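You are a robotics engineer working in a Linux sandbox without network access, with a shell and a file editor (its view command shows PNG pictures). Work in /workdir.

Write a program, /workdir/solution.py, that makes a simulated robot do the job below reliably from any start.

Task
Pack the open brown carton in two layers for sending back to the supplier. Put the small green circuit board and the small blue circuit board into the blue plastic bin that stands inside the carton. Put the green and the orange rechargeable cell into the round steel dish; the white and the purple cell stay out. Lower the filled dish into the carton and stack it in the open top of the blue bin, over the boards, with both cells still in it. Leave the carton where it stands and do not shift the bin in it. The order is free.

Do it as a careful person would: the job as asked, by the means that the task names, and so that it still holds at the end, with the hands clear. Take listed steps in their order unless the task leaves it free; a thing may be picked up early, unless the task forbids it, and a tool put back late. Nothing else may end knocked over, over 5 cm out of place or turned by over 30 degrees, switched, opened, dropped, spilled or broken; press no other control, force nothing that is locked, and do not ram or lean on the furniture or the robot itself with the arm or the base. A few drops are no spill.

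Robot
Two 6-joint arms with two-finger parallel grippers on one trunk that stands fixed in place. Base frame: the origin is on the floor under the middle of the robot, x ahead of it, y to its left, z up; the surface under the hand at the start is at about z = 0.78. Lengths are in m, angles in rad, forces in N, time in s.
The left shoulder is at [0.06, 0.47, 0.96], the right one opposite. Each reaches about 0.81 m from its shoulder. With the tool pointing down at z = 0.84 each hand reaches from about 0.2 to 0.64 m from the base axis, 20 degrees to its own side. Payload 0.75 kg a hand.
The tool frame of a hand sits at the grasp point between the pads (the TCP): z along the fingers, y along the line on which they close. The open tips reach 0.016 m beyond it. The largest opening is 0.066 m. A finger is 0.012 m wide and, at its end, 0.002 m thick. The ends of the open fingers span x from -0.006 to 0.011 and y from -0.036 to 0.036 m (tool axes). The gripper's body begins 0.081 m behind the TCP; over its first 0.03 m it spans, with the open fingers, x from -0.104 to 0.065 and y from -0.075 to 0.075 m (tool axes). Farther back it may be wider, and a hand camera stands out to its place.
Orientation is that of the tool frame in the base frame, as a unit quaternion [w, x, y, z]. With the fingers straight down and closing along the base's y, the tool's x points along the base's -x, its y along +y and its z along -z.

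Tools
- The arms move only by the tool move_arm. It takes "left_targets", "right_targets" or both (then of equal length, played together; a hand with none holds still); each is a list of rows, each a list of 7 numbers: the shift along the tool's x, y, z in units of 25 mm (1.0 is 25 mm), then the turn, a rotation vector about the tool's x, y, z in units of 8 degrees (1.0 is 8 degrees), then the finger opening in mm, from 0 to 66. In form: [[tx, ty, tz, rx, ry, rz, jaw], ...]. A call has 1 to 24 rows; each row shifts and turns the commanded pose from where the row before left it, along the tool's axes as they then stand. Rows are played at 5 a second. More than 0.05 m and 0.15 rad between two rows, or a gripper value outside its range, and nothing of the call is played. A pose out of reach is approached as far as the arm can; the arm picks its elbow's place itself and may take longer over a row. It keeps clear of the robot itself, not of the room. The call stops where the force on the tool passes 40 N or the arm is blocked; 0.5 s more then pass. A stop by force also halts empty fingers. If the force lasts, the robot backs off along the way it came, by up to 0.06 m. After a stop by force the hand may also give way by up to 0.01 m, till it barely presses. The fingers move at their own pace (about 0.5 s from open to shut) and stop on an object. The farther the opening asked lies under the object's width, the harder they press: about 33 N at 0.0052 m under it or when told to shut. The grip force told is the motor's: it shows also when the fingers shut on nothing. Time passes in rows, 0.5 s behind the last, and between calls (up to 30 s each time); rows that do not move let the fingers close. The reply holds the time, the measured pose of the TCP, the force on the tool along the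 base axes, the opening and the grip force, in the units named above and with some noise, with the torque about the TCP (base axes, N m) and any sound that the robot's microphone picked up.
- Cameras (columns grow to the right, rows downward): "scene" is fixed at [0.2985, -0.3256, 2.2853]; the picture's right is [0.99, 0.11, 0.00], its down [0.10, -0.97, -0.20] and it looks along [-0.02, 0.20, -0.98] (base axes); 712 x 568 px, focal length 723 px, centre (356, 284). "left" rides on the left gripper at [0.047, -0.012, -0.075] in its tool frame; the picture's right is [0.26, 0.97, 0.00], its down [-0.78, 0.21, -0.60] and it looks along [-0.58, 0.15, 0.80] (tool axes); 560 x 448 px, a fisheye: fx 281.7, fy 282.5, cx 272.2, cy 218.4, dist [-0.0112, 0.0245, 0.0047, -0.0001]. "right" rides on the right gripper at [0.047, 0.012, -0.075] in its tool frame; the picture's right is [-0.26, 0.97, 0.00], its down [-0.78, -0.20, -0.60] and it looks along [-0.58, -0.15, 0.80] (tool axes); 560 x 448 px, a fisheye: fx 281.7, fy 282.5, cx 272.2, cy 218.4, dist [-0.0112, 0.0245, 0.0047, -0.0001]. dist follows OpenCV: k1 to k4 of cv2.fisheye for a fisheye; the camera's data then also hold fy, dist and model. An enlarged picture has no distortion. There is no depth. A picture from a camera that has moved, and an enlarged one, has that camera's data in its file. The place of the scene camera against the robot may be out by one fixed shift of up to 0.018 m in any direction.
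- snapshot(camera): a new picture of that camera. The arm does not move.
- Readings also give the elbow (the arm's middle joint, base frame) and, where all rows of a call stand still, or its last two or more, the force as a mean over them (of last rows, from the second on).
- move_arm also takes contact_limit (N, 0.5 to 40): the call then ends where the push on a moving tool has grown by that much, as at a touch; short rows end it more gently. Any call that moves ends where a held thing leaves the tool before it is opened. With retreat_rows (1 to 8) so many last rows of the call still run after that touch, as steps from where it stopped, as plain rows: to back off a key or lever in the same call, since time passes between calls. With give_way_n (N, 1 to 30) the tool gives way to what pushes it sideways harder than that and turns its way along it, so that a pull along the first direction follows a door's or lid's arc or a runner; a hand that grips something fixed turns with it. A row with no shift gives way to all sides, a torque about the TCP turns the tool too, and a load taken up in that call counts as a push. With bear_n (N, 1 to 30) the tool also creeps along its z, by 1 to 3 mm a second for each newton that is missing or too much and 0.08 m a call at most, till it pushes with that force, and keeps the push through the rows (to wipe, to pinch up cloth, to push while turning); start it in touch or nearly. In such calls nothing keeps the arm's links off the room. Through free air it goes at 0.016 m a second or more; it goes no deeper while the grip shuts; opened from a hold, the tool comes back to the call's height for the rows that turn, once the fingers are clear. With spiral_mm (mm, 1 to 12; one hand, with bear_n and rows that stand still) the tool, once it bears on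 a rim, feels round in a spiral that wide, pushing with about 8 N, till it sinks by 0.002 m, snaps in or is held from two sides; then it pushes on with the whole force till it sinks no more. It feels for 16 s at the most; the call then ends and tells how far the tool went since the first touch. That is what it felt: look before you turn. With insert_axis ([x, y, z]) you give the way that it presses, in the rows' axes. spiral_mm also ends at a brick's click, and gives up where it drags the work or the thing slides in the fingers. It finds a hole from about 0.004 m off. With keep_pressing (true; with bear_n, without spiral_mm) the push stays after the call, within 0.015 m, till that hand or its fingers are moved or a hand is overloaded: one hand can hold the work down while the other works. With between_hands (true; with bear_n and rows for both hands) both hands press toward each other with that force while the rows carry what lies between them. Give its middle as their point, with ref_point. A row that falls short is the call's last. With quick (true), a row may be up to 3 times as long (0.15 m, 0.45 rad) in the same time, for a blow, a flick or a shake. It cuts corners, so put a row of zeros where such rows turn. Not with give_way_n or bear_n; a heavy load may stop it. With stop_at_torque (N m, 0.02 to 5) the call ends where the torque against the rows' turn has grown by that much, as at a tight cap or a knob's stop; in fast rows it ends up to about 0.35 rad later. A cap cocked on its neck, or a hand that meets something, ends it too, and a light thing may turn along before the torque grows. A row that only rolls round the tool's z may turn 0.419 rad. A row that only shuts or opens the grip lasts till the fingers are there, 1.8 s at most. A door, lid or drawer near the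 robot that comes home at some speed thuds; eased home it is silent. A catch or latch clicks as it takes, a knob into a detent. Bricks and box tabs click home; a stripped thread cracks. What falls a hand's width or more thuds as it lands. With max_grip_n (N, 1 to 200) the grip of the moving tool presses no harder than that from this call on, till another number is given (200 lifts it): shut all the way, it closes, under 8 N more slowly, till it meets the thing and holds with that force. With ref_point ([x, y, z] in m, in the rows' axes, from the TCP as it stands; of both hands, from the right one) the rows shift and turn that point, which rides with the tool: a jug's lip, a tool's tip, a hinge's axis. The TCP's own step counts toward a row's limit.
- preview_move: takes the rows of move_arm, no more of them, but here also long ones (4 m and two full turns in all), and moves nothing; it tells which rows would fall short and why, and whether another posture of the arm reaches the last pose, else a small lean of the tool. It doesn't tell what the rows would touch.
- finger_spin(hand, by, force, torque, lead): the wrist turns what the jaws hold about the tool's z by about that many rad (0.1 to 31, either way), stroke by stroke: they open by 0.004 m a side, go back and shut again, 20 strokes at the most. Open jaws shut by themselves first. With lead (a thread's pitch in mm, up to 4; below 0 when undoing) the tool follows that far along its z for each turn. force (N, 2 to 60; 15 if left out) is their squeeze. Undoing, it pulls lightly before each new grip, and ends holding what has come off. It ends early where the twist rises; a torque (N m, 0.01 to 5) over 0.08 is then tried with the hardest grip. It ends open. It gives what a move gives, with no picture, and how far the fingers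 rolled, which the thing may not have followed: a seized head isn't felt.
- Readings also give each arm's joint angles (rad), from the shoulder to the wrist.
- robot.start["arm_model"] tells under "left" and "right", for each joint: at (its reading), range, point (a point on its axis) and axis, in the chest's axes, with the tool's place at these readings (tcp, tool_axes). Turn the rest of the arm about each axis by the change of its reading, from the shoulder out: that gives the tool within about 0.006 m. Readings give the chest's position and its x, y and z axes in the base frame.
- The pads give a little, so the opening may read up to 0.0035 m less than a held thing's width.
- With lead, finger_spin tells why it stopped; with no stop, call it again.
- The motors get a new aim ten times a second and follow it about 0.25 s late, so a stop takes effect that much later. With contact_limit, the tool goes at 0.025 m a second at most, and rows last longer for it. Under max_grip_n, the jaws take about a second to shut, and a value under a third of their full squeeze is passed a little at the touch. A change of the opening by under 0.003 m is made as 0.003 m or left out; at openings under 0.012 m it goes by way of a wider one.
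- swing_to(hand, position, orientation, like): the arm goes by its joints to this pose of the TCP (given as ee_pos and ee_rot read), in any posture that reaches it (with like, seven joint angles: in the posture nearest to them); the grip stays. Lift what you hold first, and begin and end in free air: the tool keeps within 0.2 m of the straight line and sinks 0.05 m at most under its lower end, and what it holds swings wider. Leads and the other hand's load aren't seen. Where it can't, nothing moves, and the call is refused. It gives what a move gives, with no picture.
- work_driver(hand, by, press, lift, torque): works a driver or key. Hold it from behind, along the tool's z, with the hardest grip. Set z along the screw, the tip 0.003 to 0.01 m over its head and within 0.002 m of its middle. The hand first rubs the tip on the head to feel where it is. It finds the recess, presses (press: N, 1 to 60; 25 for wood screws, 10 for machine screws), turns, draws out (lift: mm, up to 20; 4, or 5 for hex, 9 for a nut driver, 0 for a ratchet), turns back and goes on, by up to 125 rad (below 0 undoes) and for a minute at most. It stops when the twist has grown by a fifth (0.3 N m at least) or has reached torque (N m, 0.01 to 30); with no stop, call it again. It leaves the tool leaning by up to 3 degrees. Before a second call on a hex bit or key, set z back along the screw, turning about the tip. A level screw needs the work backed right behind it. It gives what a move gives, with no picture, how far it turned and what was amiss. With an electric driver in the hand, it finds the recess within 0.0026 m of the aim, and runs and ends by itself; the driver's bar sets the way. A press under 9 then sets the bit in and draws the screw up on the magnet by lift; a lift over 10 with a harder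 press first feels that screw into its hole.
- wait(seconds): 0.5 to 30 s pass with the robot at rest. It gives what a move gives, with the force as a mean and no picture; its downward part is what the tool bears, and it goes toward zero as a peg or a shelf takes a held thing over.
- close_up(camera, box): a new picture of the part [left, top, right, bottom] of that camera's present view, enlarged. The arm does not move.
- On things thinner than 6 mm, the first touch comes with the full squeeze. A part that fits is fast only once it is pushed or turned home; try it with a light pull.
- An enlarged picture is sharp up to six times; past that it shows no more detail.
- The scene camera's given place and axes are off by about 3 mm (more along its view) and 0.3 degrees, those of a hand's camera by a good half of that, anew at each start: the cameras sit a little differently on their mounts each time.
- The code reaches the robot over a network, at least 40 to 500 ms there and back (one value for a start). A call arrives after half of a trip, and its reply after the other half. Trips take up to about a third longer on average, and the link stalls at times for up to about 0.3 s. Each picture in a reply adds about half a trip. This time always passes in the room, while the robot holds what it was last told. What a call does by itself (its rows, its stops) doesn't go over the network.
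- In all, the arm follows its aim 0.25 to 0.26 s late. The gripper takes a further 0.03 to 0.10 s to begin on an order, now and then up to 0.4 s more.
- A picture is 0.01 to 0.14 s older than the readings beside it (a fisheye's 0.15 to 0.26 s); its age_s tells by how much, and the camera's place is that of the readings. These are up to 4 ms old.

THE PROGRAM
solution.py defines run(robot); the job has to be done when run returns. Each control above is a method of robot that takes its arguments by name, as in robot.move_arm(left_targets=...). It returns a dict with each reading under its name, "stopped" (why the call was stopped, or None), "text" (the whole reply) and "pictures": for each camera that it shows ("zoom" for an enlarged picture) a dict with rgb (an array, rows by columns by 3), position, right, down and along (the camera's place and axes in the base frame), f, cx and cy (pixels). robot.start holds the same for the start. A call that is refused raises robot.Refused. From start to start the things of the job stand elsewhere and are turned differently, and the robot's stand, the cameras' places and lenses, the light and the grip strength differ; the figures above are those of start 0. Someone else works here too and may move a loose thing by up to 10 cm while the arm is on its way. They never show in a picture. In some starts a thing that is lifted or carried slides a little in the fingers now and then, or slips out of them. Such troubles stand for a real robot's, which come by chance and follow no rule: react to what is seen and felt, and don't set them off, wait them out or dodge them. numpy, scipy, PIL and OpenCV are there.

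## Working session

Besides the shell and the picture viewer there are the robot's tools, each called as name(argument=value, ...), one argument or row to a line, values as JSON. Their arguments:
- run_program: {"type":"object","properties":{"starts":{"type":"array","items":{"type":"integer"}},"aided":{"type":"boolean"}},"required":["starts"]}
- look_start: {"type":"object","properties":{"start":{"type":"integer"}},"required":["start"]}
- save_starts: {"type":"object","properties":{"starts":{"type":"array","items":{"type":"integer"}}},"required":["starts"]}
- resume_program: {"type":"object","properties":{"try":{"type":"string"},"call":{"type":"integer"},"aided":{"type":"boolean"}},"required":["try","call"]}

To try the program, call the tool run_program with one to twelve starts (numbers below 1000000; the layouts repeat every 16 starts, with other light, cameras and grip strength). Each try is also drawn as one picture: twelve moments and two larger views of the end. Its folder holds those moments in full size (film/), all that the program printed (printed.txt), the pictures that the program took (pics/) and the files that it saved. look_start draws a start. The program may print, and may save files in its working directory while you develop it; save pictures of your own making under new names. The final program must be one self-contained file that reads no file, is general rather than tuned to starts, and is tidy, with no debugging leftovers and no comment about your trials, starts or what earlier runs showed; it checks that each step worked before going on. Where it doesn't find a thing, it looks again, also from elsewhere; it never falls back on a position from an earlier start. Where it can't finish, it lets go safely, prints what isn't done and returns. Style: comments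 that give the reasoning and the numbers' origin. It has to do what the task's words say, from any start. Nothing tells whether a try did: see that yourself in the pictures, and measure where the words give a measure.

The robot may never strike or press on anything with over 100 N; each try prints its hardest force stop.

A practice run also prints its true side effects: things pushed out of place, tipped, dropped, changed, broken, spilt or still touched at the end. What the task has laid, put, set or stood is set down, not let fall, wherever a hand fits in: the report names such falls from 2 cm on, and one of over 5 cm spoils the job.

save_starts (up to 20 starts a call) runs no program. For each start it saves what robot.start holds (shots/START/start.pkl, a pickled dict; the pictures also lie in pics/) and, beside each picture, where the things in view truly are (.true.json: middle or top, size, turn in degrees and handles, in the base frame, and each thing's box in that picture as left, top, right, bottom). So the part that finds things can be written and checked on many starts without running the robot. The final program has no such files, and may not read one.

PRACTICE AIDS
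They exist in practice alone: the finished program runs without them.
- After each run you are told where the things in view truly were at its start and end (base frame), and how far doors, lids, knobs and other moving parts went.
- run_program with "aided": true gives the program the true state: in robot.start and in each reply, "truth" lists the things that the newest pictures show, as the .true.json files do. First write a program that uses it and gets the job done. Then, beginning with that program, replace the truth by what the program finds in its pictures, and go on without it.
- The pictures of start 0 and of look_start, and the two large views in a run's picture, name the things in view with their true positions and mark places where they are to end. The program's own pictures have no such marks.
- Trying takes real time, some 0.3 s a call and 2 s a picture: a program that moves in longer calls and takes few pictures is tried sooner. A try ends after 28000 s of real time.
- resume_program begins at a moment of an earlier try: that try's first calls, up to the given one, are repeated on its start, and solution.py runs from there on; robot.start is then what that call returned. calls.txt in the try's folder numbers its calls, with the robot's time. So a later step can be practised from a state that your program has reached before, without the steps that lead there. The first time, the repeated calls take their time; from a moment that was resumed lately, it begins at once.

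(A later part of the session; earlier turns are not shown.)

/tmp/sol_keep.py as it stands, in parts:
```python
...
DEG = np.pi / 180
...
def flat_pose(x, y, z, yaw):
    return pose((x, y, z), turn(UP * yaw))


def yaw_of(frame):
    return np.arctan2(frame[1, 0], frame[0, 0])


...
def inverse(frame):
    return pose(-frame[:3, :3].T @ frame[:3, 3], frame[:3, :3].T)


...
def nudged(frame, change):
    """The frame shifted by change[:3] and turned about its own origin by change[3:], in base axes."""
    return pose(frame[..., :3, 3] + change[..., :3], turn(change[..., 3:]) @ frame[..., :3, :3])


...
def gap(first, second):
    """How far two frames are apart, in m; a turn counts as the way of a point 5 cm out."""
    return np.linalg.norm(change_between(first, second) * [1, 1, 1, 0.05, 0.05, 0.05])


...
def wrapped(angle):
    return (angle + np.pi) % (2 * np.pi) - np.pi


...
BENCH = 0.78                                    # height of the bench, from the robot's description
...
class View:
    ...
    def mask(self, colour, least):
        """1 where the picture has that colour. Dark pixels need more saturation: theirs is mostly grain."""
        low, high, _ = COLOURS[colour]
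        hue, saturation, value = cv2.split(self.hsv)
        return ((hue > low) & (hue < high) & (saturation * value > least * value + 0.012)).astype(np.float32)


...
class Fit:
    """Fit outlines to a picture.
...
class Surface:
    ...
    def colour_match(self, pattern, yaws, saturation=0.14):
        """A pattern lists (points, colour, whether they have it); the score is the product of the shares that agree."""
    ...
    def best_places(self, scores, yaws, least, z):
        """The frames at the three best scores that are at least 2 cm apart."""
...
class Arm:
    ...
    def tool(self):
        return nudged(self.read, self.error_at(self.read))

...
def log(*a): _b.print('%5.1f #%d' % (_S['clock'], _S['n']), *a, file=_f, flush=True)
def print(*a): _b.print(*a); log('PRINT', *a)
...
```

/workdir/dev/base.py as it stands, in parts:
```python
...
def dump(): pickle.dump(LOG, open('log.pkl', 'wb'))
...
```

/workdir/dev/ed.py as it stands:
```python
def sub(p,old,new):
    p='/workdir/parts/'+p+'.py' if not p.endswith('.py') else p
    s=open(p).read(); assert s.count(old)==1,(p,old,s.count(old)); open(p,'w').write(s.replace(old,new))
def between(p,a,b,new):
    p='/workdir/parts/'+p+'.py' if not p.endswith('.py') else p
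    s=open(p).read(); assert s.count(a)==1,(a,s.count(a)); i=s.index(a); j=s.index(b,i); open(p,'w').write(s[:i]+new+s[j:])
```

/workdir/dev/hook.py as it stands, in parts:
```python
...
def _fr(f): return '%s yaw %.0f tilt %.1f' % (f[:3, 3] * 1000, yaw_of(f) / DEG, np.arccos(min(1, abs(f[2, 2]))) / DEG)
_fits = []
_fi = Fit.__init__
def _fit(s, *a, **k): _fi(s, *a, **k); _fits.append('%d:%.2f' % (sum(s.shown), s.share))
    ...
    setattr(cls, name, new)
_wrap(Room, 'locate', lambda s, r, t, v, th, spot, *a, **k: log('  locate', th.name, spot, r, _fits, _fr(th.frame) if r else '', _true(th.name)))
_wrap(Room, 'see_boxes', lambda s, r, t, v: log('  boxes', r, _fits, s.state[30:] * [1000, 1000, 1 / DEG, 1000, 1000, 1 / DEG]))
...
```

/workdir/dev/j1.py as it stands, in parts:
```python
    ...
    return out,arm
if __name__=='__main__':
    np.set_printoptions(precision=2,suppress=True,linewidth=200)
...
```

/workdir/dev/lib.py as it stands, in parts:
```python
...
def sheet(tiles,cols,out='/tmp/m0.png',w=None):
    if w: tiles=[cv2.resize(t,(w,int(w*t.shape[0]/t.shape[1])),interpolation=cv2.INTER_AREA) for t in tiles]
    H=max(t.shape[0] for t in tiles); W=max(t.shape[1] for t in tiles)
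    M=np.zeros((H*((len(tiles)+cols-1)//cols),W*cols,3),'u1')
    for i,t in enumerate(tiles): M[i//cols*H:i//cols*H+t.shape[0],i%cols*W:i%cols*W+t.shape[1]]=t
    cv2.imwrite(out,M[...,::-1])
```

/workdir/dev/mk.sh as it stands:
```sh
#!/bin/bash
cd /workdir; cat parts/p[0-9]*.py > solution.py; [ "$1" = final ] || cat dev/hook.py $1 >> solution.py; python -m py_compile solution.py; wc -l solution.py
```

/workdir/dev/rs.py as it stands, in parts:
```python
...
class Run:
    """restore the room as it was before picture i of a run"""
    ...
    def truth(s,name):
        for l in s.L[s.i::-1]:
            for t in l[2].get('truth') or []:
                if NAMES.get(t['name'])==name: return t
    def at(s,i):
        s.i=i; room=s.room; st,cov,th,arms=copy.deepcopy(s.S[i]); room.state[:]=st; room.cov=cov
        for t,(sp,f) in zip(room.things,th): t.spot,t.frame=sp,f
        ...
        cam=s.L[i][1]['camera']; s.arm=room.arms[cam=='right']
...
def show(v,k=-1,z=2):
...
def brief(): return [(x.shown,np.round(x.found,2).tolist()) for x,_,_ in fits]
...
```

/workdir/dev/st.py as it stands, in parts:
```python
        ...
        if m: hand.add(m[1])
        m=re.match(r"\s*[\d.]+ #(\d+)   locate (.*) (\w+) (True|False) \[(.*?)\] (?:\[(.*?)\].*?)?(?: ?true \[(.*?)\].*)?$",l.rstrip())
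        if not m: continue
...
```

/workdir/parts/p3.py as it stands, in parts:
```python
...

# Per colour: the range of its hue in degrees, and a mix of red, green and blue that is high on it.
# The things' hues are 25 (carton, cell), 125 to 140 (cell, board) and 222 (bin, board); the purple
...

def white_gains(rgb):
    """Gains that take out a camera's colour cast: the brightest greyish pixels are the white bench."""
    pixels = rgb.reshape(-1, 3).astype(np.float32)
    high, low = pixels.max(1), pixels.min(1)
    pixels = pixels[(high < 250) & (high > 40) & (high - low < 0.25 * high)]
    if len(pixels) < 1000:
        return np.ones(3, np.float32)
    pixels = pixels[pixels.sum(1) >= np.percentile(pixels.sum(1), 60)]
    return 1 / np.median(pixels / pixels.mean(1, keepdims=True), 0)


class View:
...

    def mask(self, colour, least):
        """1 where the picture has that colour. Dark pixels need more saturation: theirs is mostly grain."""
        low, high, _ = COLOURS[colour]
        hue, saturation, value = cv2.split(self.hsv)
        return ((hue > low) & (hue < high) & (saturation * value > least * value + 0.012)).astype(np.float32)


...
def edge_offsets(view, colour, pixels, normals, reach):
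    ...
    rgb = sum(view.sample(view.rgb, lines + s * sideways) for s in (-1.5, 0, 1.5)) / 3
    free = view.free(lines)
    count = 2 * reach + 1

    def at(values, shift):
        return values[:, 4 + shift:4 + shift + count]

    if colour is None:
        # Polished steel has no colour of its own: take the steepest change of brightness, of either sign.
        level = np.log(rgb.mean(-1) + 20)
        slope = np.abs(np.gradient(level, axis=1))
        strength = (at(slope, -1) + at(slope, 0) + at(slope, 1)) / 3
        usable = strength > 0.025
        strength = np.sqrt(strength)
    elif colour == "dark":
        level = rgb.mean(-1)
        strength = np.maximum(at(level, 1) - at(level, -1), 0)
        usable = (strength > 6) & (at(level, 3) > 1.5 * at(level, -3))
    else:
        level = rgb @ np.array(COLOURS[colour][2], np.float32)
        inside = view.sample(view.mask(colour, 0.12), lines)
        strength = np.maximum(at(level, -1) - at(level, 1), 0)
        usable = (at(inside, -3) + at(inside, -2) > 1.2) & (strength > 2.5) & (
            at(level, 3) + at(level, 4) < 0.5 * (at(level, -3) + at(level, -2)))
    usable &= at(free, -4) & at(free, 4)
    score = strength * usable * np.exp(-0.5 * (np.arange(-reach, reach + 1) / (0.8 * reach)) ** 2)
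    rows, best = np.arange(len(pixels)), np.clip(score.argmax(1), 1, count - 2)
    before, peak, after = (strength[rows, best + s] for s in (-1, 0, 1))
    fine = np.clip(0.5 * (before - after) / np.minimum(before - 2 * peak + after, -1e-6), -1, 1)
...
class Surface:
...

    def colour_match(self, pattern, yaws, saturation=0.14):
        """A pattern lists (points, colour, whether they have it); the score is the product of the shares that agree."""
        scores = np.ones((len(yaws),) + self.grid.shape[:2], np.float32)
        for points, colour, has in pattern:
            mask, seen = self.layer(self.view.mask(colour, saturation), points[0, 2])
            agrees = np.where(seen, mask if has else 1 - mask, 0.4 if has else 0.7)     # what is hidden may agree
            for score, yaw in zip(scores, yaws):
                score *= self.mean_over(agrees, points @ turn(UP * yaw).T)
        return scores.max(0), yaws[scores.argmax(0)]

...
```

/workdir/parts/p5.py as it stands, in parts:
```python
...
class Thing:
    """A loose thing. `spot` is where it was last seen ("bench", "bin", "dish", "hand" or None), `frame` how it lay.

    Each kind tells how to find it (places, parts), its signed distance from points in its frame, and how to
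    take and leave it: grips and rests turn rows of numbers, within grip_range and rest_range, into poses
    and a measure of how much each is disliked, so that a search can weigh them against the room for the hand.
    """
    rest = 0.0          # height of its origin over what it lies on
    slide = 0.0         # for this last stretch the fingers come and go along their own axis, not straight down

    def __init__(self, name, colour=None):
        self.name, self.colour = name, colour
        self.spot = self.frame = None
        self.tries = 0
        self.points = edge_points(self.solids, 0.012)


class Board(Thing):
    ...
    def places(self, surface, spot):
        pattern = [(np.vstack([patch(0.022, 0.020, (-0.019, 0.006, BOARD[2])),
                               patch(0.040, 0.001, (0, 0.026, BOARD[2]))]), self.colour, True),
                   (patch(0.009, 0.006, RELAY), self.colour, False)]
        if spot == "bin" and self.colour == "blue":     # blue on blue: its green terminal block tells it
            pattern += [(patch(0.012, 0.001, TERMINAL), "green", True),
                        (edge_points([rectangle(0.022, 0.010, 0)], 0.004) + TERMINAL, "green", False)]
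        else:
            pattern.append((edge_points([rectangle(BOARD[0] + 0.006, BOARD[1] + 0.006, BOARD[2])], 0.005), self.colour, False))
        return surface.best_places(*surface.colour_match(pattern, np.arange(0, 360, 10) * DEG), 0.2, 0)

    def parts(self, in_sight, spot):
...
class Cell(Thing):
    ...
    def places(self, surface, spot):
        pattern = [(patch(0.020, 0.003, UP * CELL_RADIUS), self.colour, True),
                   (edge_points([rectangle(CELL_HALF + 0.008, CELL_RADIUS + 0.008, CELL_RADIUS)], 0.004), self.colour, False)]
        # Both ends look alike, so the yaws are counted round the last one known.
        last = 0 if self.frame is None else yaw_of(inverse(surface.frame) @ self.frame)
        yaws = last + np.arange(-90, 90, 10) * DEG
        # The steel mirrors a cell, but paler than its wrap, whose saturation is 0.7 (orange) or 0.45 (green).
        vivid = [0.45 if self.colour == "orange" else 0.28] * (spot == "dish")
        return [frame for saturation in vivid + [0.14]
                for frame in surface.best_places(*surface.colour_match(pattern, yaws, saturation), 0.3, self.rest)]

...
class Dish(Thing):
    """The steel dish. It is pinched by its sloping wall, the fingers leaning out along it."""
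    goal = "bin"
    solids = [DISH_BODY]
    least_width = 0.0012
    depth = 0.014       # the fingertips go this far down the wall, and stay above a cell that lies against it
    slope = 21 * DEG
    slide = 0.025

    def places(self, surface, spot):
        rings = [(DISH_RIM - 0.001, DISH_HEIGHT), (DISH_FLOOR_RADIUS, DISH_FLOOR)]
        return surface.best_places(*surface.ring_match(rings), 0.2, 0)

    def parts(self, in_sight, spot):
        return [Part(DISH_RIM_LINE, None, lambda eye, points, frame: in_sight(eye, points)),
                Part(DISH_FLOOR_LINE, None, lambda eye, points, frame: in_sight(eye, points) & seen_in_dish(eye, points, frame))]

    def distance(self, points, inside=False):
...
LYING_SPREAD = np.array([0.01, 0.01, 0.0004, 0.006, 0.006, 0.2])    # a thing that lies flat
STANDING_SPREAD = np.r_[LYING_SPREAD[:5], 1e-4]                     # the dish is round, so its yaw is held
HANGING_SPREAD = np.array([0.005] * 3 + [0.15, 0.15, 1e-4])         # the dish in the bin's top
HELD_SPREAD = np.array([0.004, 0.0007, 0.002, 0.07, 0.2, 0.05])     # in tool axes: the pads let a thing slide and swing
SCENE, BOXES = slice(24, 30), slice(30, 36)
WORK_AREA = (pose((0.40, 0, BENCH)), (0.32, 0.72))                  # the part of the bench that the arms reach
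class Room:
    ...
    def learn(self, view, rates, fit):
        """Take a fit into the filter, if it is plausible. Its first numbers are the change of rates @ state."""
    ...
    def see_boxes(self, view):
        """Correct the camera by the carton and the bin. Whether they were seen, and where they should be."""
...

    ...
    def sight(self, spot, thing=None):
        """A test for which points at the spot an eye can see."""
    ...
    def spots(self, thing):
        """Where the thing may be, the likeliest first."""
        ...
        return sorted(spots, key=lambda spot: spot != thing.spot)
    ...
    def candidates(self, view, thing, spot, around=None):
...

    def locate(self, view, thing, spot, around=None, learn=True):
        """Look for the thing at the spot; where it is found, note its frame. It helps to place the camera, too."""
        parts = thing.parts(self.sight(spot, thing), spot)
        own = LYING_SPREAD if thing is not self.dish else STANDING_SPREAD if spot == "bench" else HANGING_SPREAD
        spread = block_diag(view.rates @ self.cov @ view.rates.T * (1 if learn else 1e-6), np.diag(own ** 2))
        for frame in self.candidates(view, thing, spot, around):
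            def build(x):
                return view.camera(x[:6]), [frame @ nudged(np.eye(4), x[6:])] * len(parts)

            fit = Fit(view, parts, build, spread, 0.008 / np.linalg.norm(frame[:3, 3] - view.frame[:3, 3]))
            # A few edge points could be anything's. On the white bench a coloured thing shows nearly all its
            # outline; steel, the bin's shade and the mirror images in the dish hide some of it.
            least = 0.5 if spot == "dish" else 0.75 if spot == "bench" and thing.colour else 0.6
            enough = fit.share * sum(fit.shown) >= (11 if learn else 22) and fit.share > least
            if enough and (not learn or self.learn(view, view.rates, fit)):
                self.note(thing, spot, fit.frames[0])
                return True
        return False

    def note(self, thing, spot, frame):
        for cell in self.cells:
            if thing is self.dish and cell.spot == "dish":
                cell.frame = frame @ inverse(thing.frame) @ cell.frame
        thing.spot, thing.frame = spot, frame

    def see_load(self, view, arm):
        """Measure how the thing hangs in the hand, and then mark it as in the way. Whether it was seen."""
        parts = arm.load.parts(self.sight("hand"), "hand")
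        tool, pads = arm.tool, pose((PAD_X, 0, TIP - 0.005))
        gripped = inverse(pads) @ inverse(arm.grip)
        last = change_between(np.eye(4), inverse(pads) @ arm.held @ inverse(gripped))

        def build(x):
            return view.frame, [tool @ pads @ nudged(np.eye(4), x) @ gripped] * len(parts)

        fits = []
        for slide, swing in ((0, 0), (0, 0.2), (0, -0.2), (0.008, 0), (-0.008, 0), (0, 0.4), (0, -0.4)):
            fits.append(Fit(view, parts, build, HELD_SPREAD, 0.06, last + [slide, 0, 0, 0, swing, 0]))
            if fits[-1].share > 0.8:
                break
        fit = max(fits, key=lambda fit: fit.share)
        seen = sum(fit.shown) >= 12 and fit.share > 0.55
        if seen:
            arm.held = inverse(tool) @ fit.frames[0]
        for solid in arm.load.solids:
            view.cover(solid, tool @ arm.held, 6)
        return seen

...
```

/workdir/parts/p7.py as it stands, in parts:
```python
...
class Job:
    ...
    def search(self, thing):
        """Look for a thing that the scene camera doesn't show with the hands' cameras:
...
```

View /tmp/m0.png

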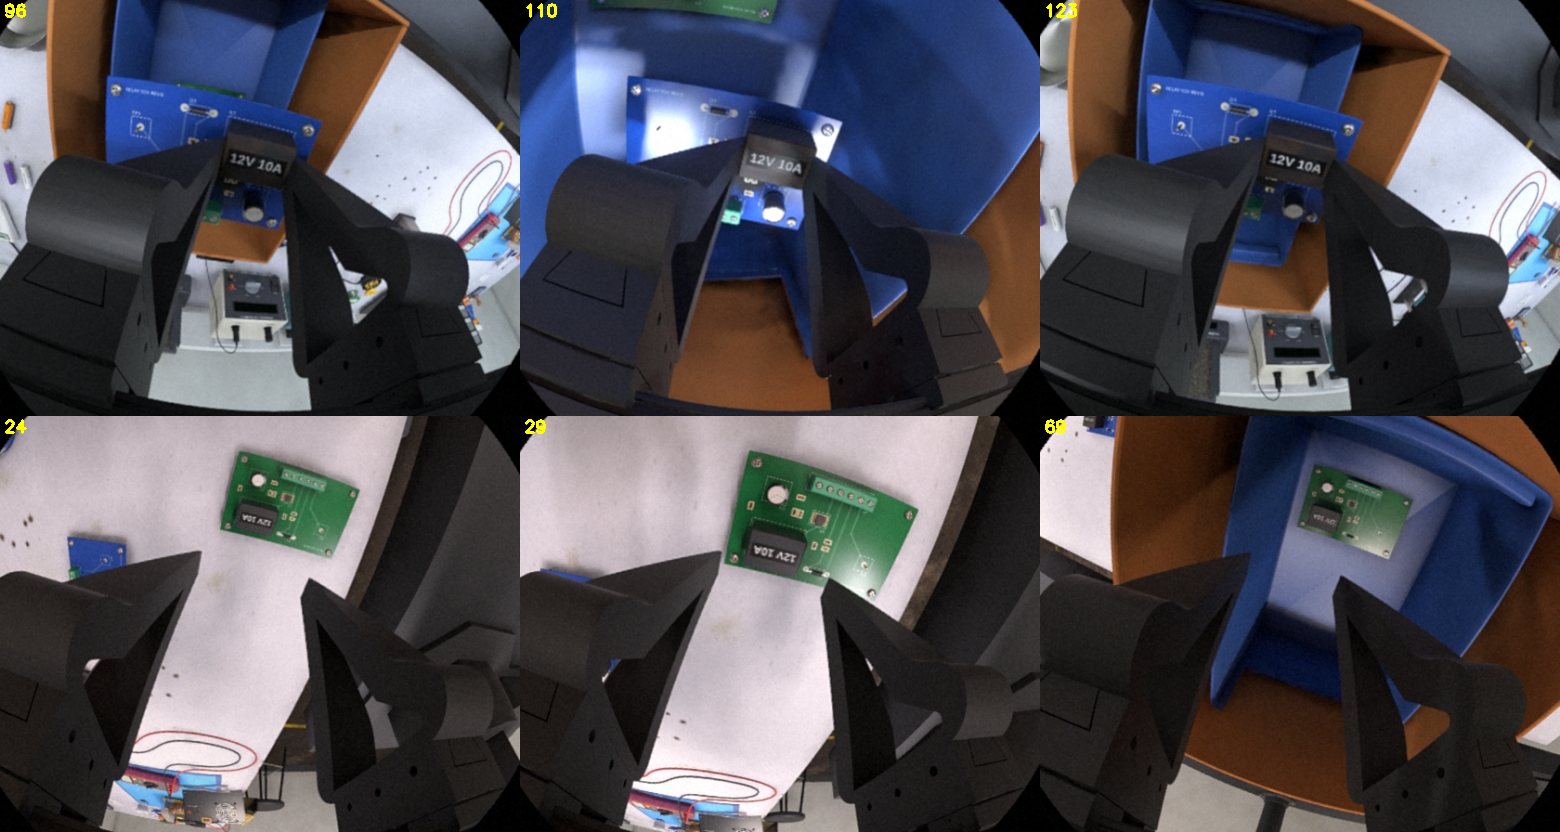

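```bash
cd /workdir; cat > /tmp/a.py <<'E'
exec(open('/workdir/dev/rs.py').read())
T=[]
R=Run('017_start15')
for i,spot in ((29,'bench'),(69,'bin')):
    v=R.at(i); room=R.room; th=room.boards[0]; room.see_boxes(v)
    fits.clear(); r=room.locate(v,th,spot,th.frame[:3,3]); print(i,r,brief())
    T.append(show(v,0,2)[:460,350:950]); T.append(cv2.resize((np.dstack([v.mask('green',.05),v.mask('green',.12),v.mask('green',.2)])*255).astype('u1'),None,fx=2,fy=2)[:460,350:950])
R=Run('017_start11')
for i in (80,87,92,123):
    v=R.at(i); fits.clear(); r=R.room.see_load(v,R.arm); print(i,r,[(b,np.round(f[0].x*[1e3,1e3,1e3,57,57,57]).tolist()) for b,f in zip(brief(),fits)][:4])
    T.append(show(v,0,2)[100:560,180:780])
sheet(T,4,w=450)
E
python /tmp/a.py
```

```text
29 False [([59], [0.49]), ([81], [0.12]), ([59], [0.12])]
69 False [([51], [0.18]), ([45], [0.29]), ([45], [0.16])]
80 True [(([8, 59], [0.5, 0.71]), [1.0, 0.0, -2.0, 3.0, 2.0, 1.0]), (([7, 58], [0.43, 0.59]), [-0.0, 0.0, -1.0, 2.0, 11.0, 0.0]), (([8, 59], [0.5, 0.71]), [1.0, 0.0, -2.0, 3.0, 2.0, 1.0]), (([8, 69], [0.12, 0.59]), [14.0, 0.0, -3.0, 3.0, -1.0, 3.0])]
87 True [(([8, 57], [0.38, 0.4]), [-0.0, -0.0, -1.0, 7.0, 4.0, -2.0]), (([8, 58], [0.38, 0.4]), [-1.0, -0.0, -2.0, 6.0, 16.0, -1.0]), (([8, 57], [0.38, 0.77]), [0.0, -0.0, 0.0, 0.0, -0.0, -0.0]), (([9, 72], [0.22, 0.67]), [13.0, 0.0, -5.0, 6.0, -3.0, 3.0])]
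92 True [(([8, 58], [0.25, 0.47]), [0.0, 0.0, -0.0, 1.0, -0.0, 0.0]), (([8, 57], [0.12, 0.44]), [-1.0, 0.0, 1.0, -1.0, 12.0, 0.0]), (([10, 54], [0.0, 0.39]), [-0.0, 0.0, 1.0, -2.0, -1.0, -4.0]), (([7, 64], [0.0, 0.66]), [9.0, -0.0, -0.0, 1.0, -1.0, 2.0])]
123 True [(([8, 59], [0.75, 0.66]), [0.0, 0.0, -2.0, 4.0, 6.0, 1.0]), (([8, 59], [0.75, 0.68]), [0.0, 0.0, -2.0, 4.0, 6.0, 1.0]), (([8, 59], [0.75, 0.68]), [0.0, 0.0, -2.0, 4.0, 6.0, 1.0]), (([7, 71], [0.14, 0.58]), [16.0, 0.0, -3.0, 4.0, -1.0, 3.0])]
```

View /tmp/m0.png

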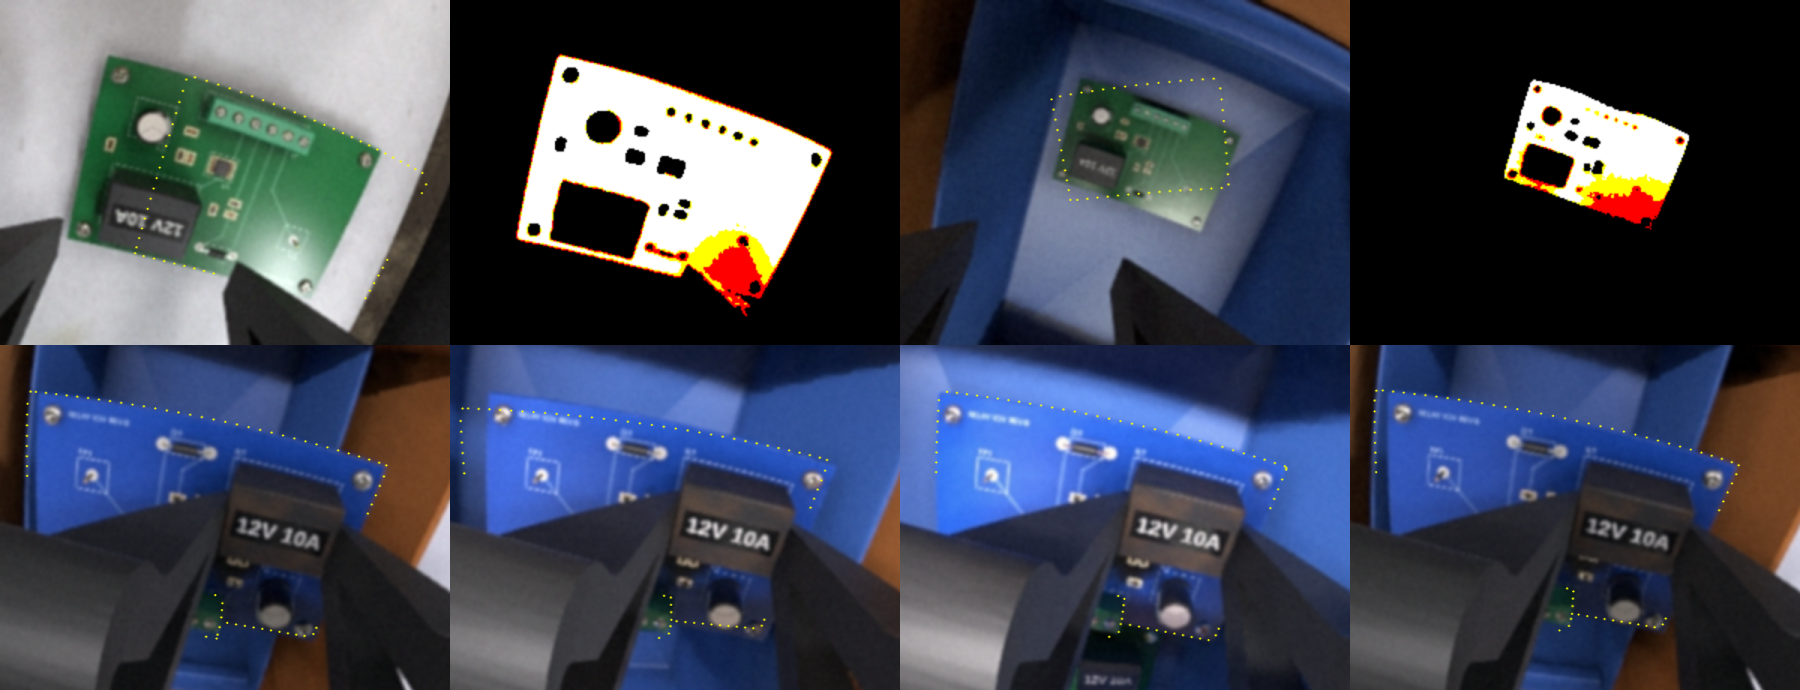

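```bash
cd /workdir; cat > dev/sl.py <<'E'
import re,sys,glob,numpy as np
np.set_printoptions(precision=0,suppress=True,linewidth=200)
for f in sorted(sum([glob.glob('/workdir/runs/%s*/log.txt'%a) for a in sys.argv[1:]],[])):
    seq=[]; name=None; out=[]
    def flush():
        if len(seq)>1:
            S=np.array(seq); d=S[:,1:4]-S[0,1:4]
            if np.abs(d).max()>2.5: out.append('  %s #%d: '%(name,S[0,0])+' '.join('%s%.1f'%(x,s) for x,s in zip(d[1:],S[1:,4])))
        seq.clear()
    for l in open(f):
        m=re.search(r'plan take the (.*?) \[',l)
        if m: flush(); name=m[1]
        m=re.search(r"#(\d+)   load \w+ \[(.*?)\] held \[(.*?)\]",l)
        if m: seq.append([int(m[1]),*map(float,m[3].split()),max(float(x.strip(" '").split(':')[1]) for x in m[2].split(','))])
    flush(); print(f[14:-8]); [print(o[:200]) for o in out]
E
python dev/sl.py 014 015 017
```

```text
014_start0
014_start13
015_start1
015_start3
015_start4
015_start6
  dish #240: [1. 0. 3.]0.8 [ 1. -0.  3.]0.8
017_start1
  dish #187: [-3. -1.  3.]0.7 [ 2. -0.  2.]0.7
017_start11
  blue board #77: [ 2. -1. -3.]0.7 [0. 0. 0.]0.7 [10. -1. -1.]0.6 [19.  0.  3.]0.6 [ 3. -0.  1.]0.8 [ 1.  0. -1.]0.9 [ 0. -0. -1.]0.9 [ 1.  0. -1.]0.9 [ 2. -1. -3.]0.7 [ 3. -1. -4.]0.8 [ 2. -0.  1.]0.
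017_start15
  blue board #89: [ 0. -0.  0.]0.7 [ 0.  0. -0.]0.8 [ 9.  0. -2.]0.6 [-0. -0. -1.]0.8 [0. 0. 1.]0.7 [0. 0. 0.]0.8 [ 1. -0.  0.]0.6
017_start7
017_start8
017_start9
```

```bash
cd /workdir; python - <<'E'
exec(open('dev/ed.py').read())
sub('p3','''        level = np.log(rgb.mean(-1) + 20)
        slope = np.abs(np.gradient(level, axis=1))
''','''        slope = np.sqrt((np.gradient(np.log(rgb + 20), axis=1) ** 2).mean(-1))
''')
sub('p3','take the steepest change of brightness, of either sign.','take the steepest change of any kind.')
sub('p3','view.mask(colour, 0.12)','view.mask(colour)')
between('p3','# Per colour: the range','def white_gains','''# Per colour: the range of its hue in degrees, its least saturation, and a mix of red, green and blue that
# is high on it. The things' hues are 25 (carton, cell), 125 to 140 (cell, board) and 222 (bin, board); the
# purple cell's is 264. Green may be paler, as under glare: no stain or shadow on the bench is greenish.
COLOURS = {"orange": (14, 44, 0.13, (1.0, 0.0, -1.0)), "green": (95, 175, 0.06, (-0.6, 1.0, -0.4)),
           "blue": (195, 245, 0.13, (-0.7, -0.3, 1.0))}


''')
sub('p3','COLOURS[colour][2]','COLOURS[colour][3]')
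between('p3','    def mask(self','        hue, saturation, value','''    def mask(self, colour, least=0.0):
        """1 where the picture has that colour. Dark pixels need more saturation: theirs is mostly grain."""
        low, high, palest, _ = COLOURS[colour]
        least = max(least, palest)
''')
sub('p3','yaws, saturation=0.14):','yaws, saturation=0.0):')
sub('p5','vivid + [0.14]','vivid + [0.0]')
sub('p5','''        return surface.best_places(*surface.colour_match(pattern, np.arange(0, 360, 10) * DEG), 0.2, 0)
''','''        return surface.best_places(*surface.colour_match(pattern, np.arange(0, 360, 10) * DEG), 0.2, 0)
''')
between('p5','    def locate(self','    def note(self','''    def locate(self, view, thing, spot, around=None, learn=True):
        """Look for the thing at the spot; where it is found, note its frame. It helps to place the camera, too."""
        parts = thing.parts(self.sight(spot, thing), spot)
        own = LYING_SPREAD if thing is not self.dish else STANDING_SPREAD if spot == "bench" else HANGING_SPREAD
        spread = block_diag(view.rates @ self.cov @ view.rates.T * (1 if learn else 1e-6), np.diag(own ** 2))
        starts, fits = self.candidates(view, thing, spot, around), []
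        if thing.spot == spot and learn:        # also as it was last, but lying flat
            support = self.support(spot, thing)[0]
            last = inverse(support) @ thing.frame
            starts.append(support @ flat_pose(*last[:2, 3], thing.rest, yaw_of(last) * (thing is not self.dish)))
        for frame in starts:
            def build(x):
                return view.camera(x[:6]), [frame @ nudged(np.eye(4), x[6:])] * len(parts)

            fit = Fit(view, parts, build, spread, 0.008 / np.linalg.norm(frame[:3, 3] - view.frame[:3, 3]))
            if fit.share * sum(fit.shown) >= (11 if learn else 22):     # fewer edge points could be anything's
                fits.append(fit)
                if fit.share > 0.85:
                    break
        # On the white bench a coloured thing shows nearly all its outline; steel, the bin's shade and
        # the mirror images in the dish hide some of it.
        least = 0.5 if spot == "dish" else 0.75 if spot == "bench" and thing.colour else 0.6
        for fit in sorted(fits, key=lambda fit: -fit.share):
            if fit.share > least and (not learn or self.learn(view, view.rates, fit)):
                self.note(thing, spot, fit.frames[0])
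                return True
        return False

''')
between('p5','''        fits = []
        for slide, swing''','''        seen = sum(fit.shown) >= 12''','''        def worth(fit):     # a fit far from the last one has to be clearly better: the bin has edges, too
            return fit.share - min(25 * gap(tool @ arm.held, fit.frames[0]), 0.25)

        fits = []
        for slide, swing in ((0, 0), (0, 0.2), (0, -0.2), (0.008, 0), (-0.008, 0), (0, 0.4), (0, -0.4)):
            fits.append(Fit(view, parts, build, arm.load.give, 0.06, last + [slide, 0, 0, 0, swing, 0]))
            if fits[-1].share > 0.8:
                break
        fit = max(fits, key=worth)
''')
sub('p5','''HELD_SPREAD = np.array([0.004, 0.0007, 0.002, 0.07, 0.2, 0.05])     # in tool axes: the pads let a thing slide and swing
''','')
sub('p5','''    slide = 0.0         # for this last stretch the fingers come and go along their own axis, not straight down
''','''    slide = 0.0         # for this last stretch the fingers come and go along their own axis, not straight down
    give = np.array([0.004, 0.0007, 0.002, 0.02, 0.2, 0.02])    # in tool axes, how far the pads let it shift and turn
''')
sub('p5','''    slide = 0.025
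''','''    slide = 0.025
    give = np.array([0.004, 0.0007, 0.002, 0.07, 0.2, 0.05])    # its weight is far off the pads, and twists them
''')
sub('dev/hook.py',"r, _fits, _fr(th.frame) if r","r, sorted(_fits, key=lambda s: s[-4:]), _fr(th.frame) if r")
E
cat > dev/reg.py <<'E'
exec(open('/workdir/dev/rs.py').read())
import re,collections,multiprocessing as mp
def one(run):
    R=Run(run); calls=collections.OrderedDict(); out=[]
    for l in open('/workdir/runs/%s/log.txt'%run):
        m=re.match(r"\s*[\d.]+ #(\d+)   locate (.*) (\w+) (True|False)",l)
        if m: calls.setdefault(int(m[1]),[]).append((m[2],m[3],m[4]=='True'))
        m=re.match(r"\s*[\d.]+ #(\d+)   load (True|False)",l)
        if m: calls.setdefault(int(m[1]),[]).append(('load','hand',m[2]=='True'))
    for i,cs in calls.items():
        if i not in R.S: continue
        v=R.at(i); room=R.room; hand=v.dist is not None; arm=R.arm
        if hand and arm.load is not None:
            old=arm.held; fits.clear(); ok=room.see_load(v,arm); t=R.truth(arm.load.name); f=arm.tool@arm.held
            out.append((run,i,arm.load.name,'hand',hand,cs[0][2],ok,gap(old,arm.held),max(x.share for x,_,_ in fits),0))
        if hand: room.see_boxes(v)
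        for name,spot,was in cs:
            if name=='load': continue
            th=[t for t in room.things if t.name==name][0]
            if spot not in room.spots(th): continue
            t=R.truth(name); around=v.frame[:3,3]+v.frame[:3,2]*(v.frame[2,3]-BENCH)/-v.frame[2,2] if not hand else (th.frame[:3,3] if th.frame is not None else arm.tool[:3,3])
            fits.clear(); ok=room.locate(v,th,spot,around,learn=hand)
            e=np.linalg.norm(th.frame[:2,3]-t['centre'][:2]) if ok and t else 0
            dy=abs(wrapped(yaw_of(th.frame)-t['yaw']*DEG))/DEG if ok and t and 'board' in name else 0
            out.append((run,i,name,spot,hand,was,ok,e,max([x.share for x,_,_ in fits if x.share*sum(x.shown)>=11]+[0]),dy))
    return out
if __name__=='__main__':
    cv2.setNumThreads(1)
    runs=[r.split('/')[-2] for a in sys.argv[1:] for r in sorted(glob.glob('/workdir/runs/%s*/states.pkl'%a))]
    with mp.Pool() as p: O=sum(p.map(one,runs),[])
    pickle.dump(O,open('/tmp/reg.pkl','wb')); S=collections.defaultdict(list)
    for o in O: S[(o[2],o[3],'H' if o[4] else 'S')].append(o)
    for k in sorted(S):
        L=S[k]; f=lambda o:'%s#%d(%.2f)'%(o[0].replace('_start','/'),o[1],o[8])
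        lost=[f(o) for o in L if o[5] and not o[6]]; bad=[f(o)+'e%.0f/%.0f'%(o[7]*1000,o[9]) for o in L if o[6] and (o[7]>(0.004 if k[1]=='hand' else 0.022) or o[9]>8)]
        print('%-22s'%' '.join(k),'%d/%d was %d'%(sum(o[6] for o in L),len(L),sum(o[5] for o in L)),'low',np.sort([o[8] for o in L if o[6]])[:3].round(2).tolist(),'LOST %s'%lost[:4] if lost else '','BAD %s'%bad[:4] if bad else '')
E
nproc; time OMP_NUM_THREADS=1 python dev/reg.py 014 015 017
```

```text
2
blue board bench H     26/27 was 26 low [0.93, 0.96, 0.97]  
blue board bench S     0/67 was 40 low [] LOST ['014/0#9(0.00)', '014/0#22(0.00)', '014/0#28(0.00)', '014/0#68(0.00)'] 
blue board bin H       11/11 was 11 low [0.82, 0.84, 0.84]  
blue board bin S       55/84 was 57 low [0.65, 0.65, 0.71] LOST ['014/13#142(0.40)', '014/13#178(0.38)', '014/13#195(0.37)', '014/13#212(0.35)'] 
blue board hand H      58/58 was 58 low [0.76, 0.8, 0.81]  BAD ['014/13#95(0.87)e4/0', '017/11#87(0.88)e5/0', '017/11#94(0.83)e10/0', '017/11#96(0.95)e21/0']
dish bench H           103/105 was 105 low [0.68, 0.78, 0.79] LOST ['017/1#58(0.00)', '017/1#98(0.00)'] 
dish bench S           8/101 was 101 low [0.89, 0.89, 0.9] LOST ['014/0#5(0.00)', '014/0#18(0.00)', '014/0#24(0.00)', '014/0#64(0.00)'] 
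dish bin H             10/10 was 10 low [0.89, 0.9, 0.92]  
dish bin S             13/14 was 14 low [0.93, 0.94, 0.94] LOST ['017/1#204(0.00)'] 
dish hand H            28/30 was 28 low [0.64, 0.72, 0.72]  BAD ['014/0#204(0.88)e6/0', '015/4#206(0.86)e6/0', '015/6#240(0.94)e4/0', '017/11#233(0.81)e5/0']
green board bench H    30/32 was 29 low [0.87, 0.91, 0.92]  
green board bench S    2/70 was 28 low [1.0, 1.0] LOST ['014/0#8(0.00)', '014/0#21(0.00)', '014/0#27(0.00)', '014/13#8(0.00)'] 
green board bin H      22/52 was 14 low [0.73, 0.81, 0.82] LOST ['017/1#114(0.00)'] 
green board bin S      86/103 was 65 low [0.67, 0.84, 0.84] LOST ['017/1#174(0.00)'] BAD ['017/7#216(0.67)e20/90']
green board hand H     46/46 was 46 low [0.8, 0.92, 0.92]  BAD ['015/3#54(0.80)e6/0', '017/7#36(1.00)e4/0']
green cell bench H     24/34 was 24 low [0.93, 0.96, 0.96]  
green cell bench S     12/102 was 68 low [1.0, 1.0, 1.0] LOST ['014/0#6(0.00)', '014/0#19(0.00)', '014/0#25(0.00)', '014/0#65(0.00)'] 
green cell dish H      63/68 was 64 low [0.78, 0.79, 0.8] LOST ['017/1#138(0.00)'] 
green cell dish S      34/37 was 37 low [0.77, 0.81, 0.85] LOST ['017/1#142(0.00)', '017/1#172(1.00)', '017/1#177(0.00)'] 
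green cell hand H      33/33 was 33 low [0.59, 0.63, 0.65]  BAD ['014/13#155(0.97)e7/0', '017/8#128(0.59)e9/0']
orange cell bench H    30/40 was 30 low [0.89, 0.9, 0.93]  
orange cell bench S    13/93 was 84 low [0.92, 0.94, 0.94] LOST ['014/0#7(0.00)', '014/0#20(0.00)', '014/0#26(0.00)', '014/0#66(0.00)'] 
orange cell dish H     42/51 was 38 low [0.8, 0.83, 0.85]  
orange cell dish S     25/28 was 24 low [0.63, 0.63, 0.84] LOST ['017/1#173(0.00)', '017/1#177(0.00)', '017/1#206(0.00)'] 
orange cell hand H     41/41 was 41 low [0.75, 0.77, 0.81]  
real	1m12.758s
user	2m15.394s
sys	0m2.881s
```

```bash
cd /workdir; ls; wc -l parts/*.py; cat dev/mk.sh; cat dev/hook.py
```

```text
__pycache__
dev
parts
pics
runs
shots
solution.py
start0
   94 parts/p1.py
  123 parts/p2.py
  274 parts/p3.py
  141 parts/p4.py
  498 parts/p5.py
   99 parts/p6.py
  291 parts/p7.py
 1520 total
#!/bin/bash
cd /workdir; cat parts/p[0-9]*.py > solution.py; [ "$1" = final ] || cat dev/hook.py $1 >> solution.py; python -m py_compile solution.py; wc -l solution.py


# ======== development hook (never part of the final file)
import pickle as _pk, builtins as _b, traceback as _tb, time as _time
np.set_printoptions(precision=1, suppress=True, linewidth=200)
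_f = open('log.txt', 'w'); _LOG = []; _S = {'clock': 0, 'truth': {}, 'n': 0}
def log(*a): _b.print('%5.1f #%d' % (_S['clock'], _S['n']), *a, file=_f, flush=True)
def print(*a): _b.print(*a); log('PRINT', *a)
_NAMES = {'open carton': 'carton', 'repair bin': 'bin', 'green relay board': 'green board', 'burnt blue relay board': 'blue board', 'green rechargeable cell': 'green cell', 'orange rechargeable cell': 'orange cell', 'steel parts dish': 'dish'}
class _Rec:
    def __init__(s, robot): s._r = robot; s.start = robot.start; s.Refused = robot.Refused; _LOG.append(('start', {}, robot.start)); s._t(robot.start)
    def _t(s, r):
        for t in r.get('truth') or []:
            if t['name'] in _NAMES: _S['truth'][_NAMES[t['name']]] = t
    def __getattr__(s, name):
        def call(**k):
            r = getattr(s._r, name)(**k); _S['n'] += 1; _LOG.append((name, k, r)); _S['clock'] = r.get('clock', _S['clock']); s._t(r)
            if r.get('stopped'): log('STOPPED', r['stopped'][:150])
            return r
        return call
def _true(name):
    t = _S['truth'].get(name); return '' if t is None else 'true %s yaw %s tilt %s z %s' % (np.array(t['centre']) * 1000, t['yaw'], t['tilt'], t['foot_top_z'])
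def _fr(f): return '%s yaw %.0f tilt %.1f' % (f[:3, 3] * 1000, yaw_of(f) / DEG, np.arccos(min(1, abs(f[2, 2]))) / DEG)
_fits = []
_fi = Fit.__init__
def _fit(s, *a, **k): _fi(s, *a, **k); _fits.append('%d:%.2f' % (sum(s.shown), s.share))
Fit.__init__ = _fit
def _wrap(cls, name, after):
    old = getattr(cls, name)
    def new(s, *a, **k):
        _fits.clear(); t = _time.process_time(); r = old(s, *a, **k); after(s, r, _time.process_time() - t, *a, **k); return r
    setattr(cls, name, new)
_wrap(Room, 'locate', lambda s, r, t, v, th, spot, *a, **k: log('  locate', th.name, spot, r, sorted(_fits, key=lambda s: s[-4:]), _fr(th.frame) if r else '', _true(th.name)))
_wrap(Room, 'see_boxes', lambda s, r, t, v: log('  boxes', r, _fits, s.state[30:] * [1000, 1000, 1 / DEG, 1000, 1000, 1 / DEG]))
_wrap(Room, 'see_load', lambda s, r, t, v, arm: log('  load', r, _fits, 'held', arm.held[:3, 3] * 1000, _fr(arm.tool @ arm.held), _true(arm.load.name)))
_wrap(Room, 'hand_view', lambda s, r, t, arm: log('look', arm.side, _fr(arm.tool), 'open %.1f' % (arm.opening * 1000), 'off', arm.errors[:6] / DEG, _fits and arm.mount is not None and arm.mount[:3] * 1000))
_wrap(Planner, 'check', lambda s, r, t, arm, tool, op, ig, what: log('plan', what, _fr(tool), 'open %.0f' % (op * 1000), 'clear', np.ravel(s.clearances(arm, tool[None], op, ig)) * 1000, 'strain %.2f' % arm.strain(tool)))
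_wrap(Job, 'lower', lambda s, r, t, arm, goal, *a: log('lowered', change_between(goal, arm.tool)[:3] * 1000, _LOG[-1][2].get(arm.side + '_wrist_force')))
_wrap(Arm, 'set_jaw', lambda s, r, t, op: log('jaw', op, s.opening))
import copy as _copy
_ST = {}
def _keep(cls, name):
    old = getattr(cls, name)
    def new(s, *a, **k):
        _ST[_S['n'] + 1] = _copy.deepcopy((s.state, s.cov, [(t.spot, t.frame) for t in s.things], [(m.read, m.opening, m.mount, m.load and s.things.index(m.load), m.held, m.last_look, m.grip) for m in s.arms]))
        return old(s, *a, **k)
    setattr(cls, name, new)
_keep(Room, 'hand_view'); _keep(Room, 'scene_view')
_cr = Job.creep
def _creep(s, arm, path):
    lags = []; go = s.go
    def g(a, p): r = go(a, p); lags.append(gap(a.tool, p[-1]) * 1000); return r
    s.go = g
    try: return _cr(s, arm, path)
    finally: del s.go; log('creep', np.array(lags))
Job.creep = _creep
_wrap(Arm, 'ease', lambda s, r, t, g: log('ease'))
TRIES = 4
_run = run
def run(robot):
    try: _run(_Rec(robot))
    except Exception: log(_tb.format_exc()); raise
    finally:
        for n, k, r in _LOG:
            for p in r.get('pictures', {}).values(): p['rgb'] = cv2.imencode('.png', p['rgb'])[1]
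        _pk.dump(_LOG, open('log.pkl', 'wb')); _pk.dump(_ST, open('states.pkl', 'wb'))
```

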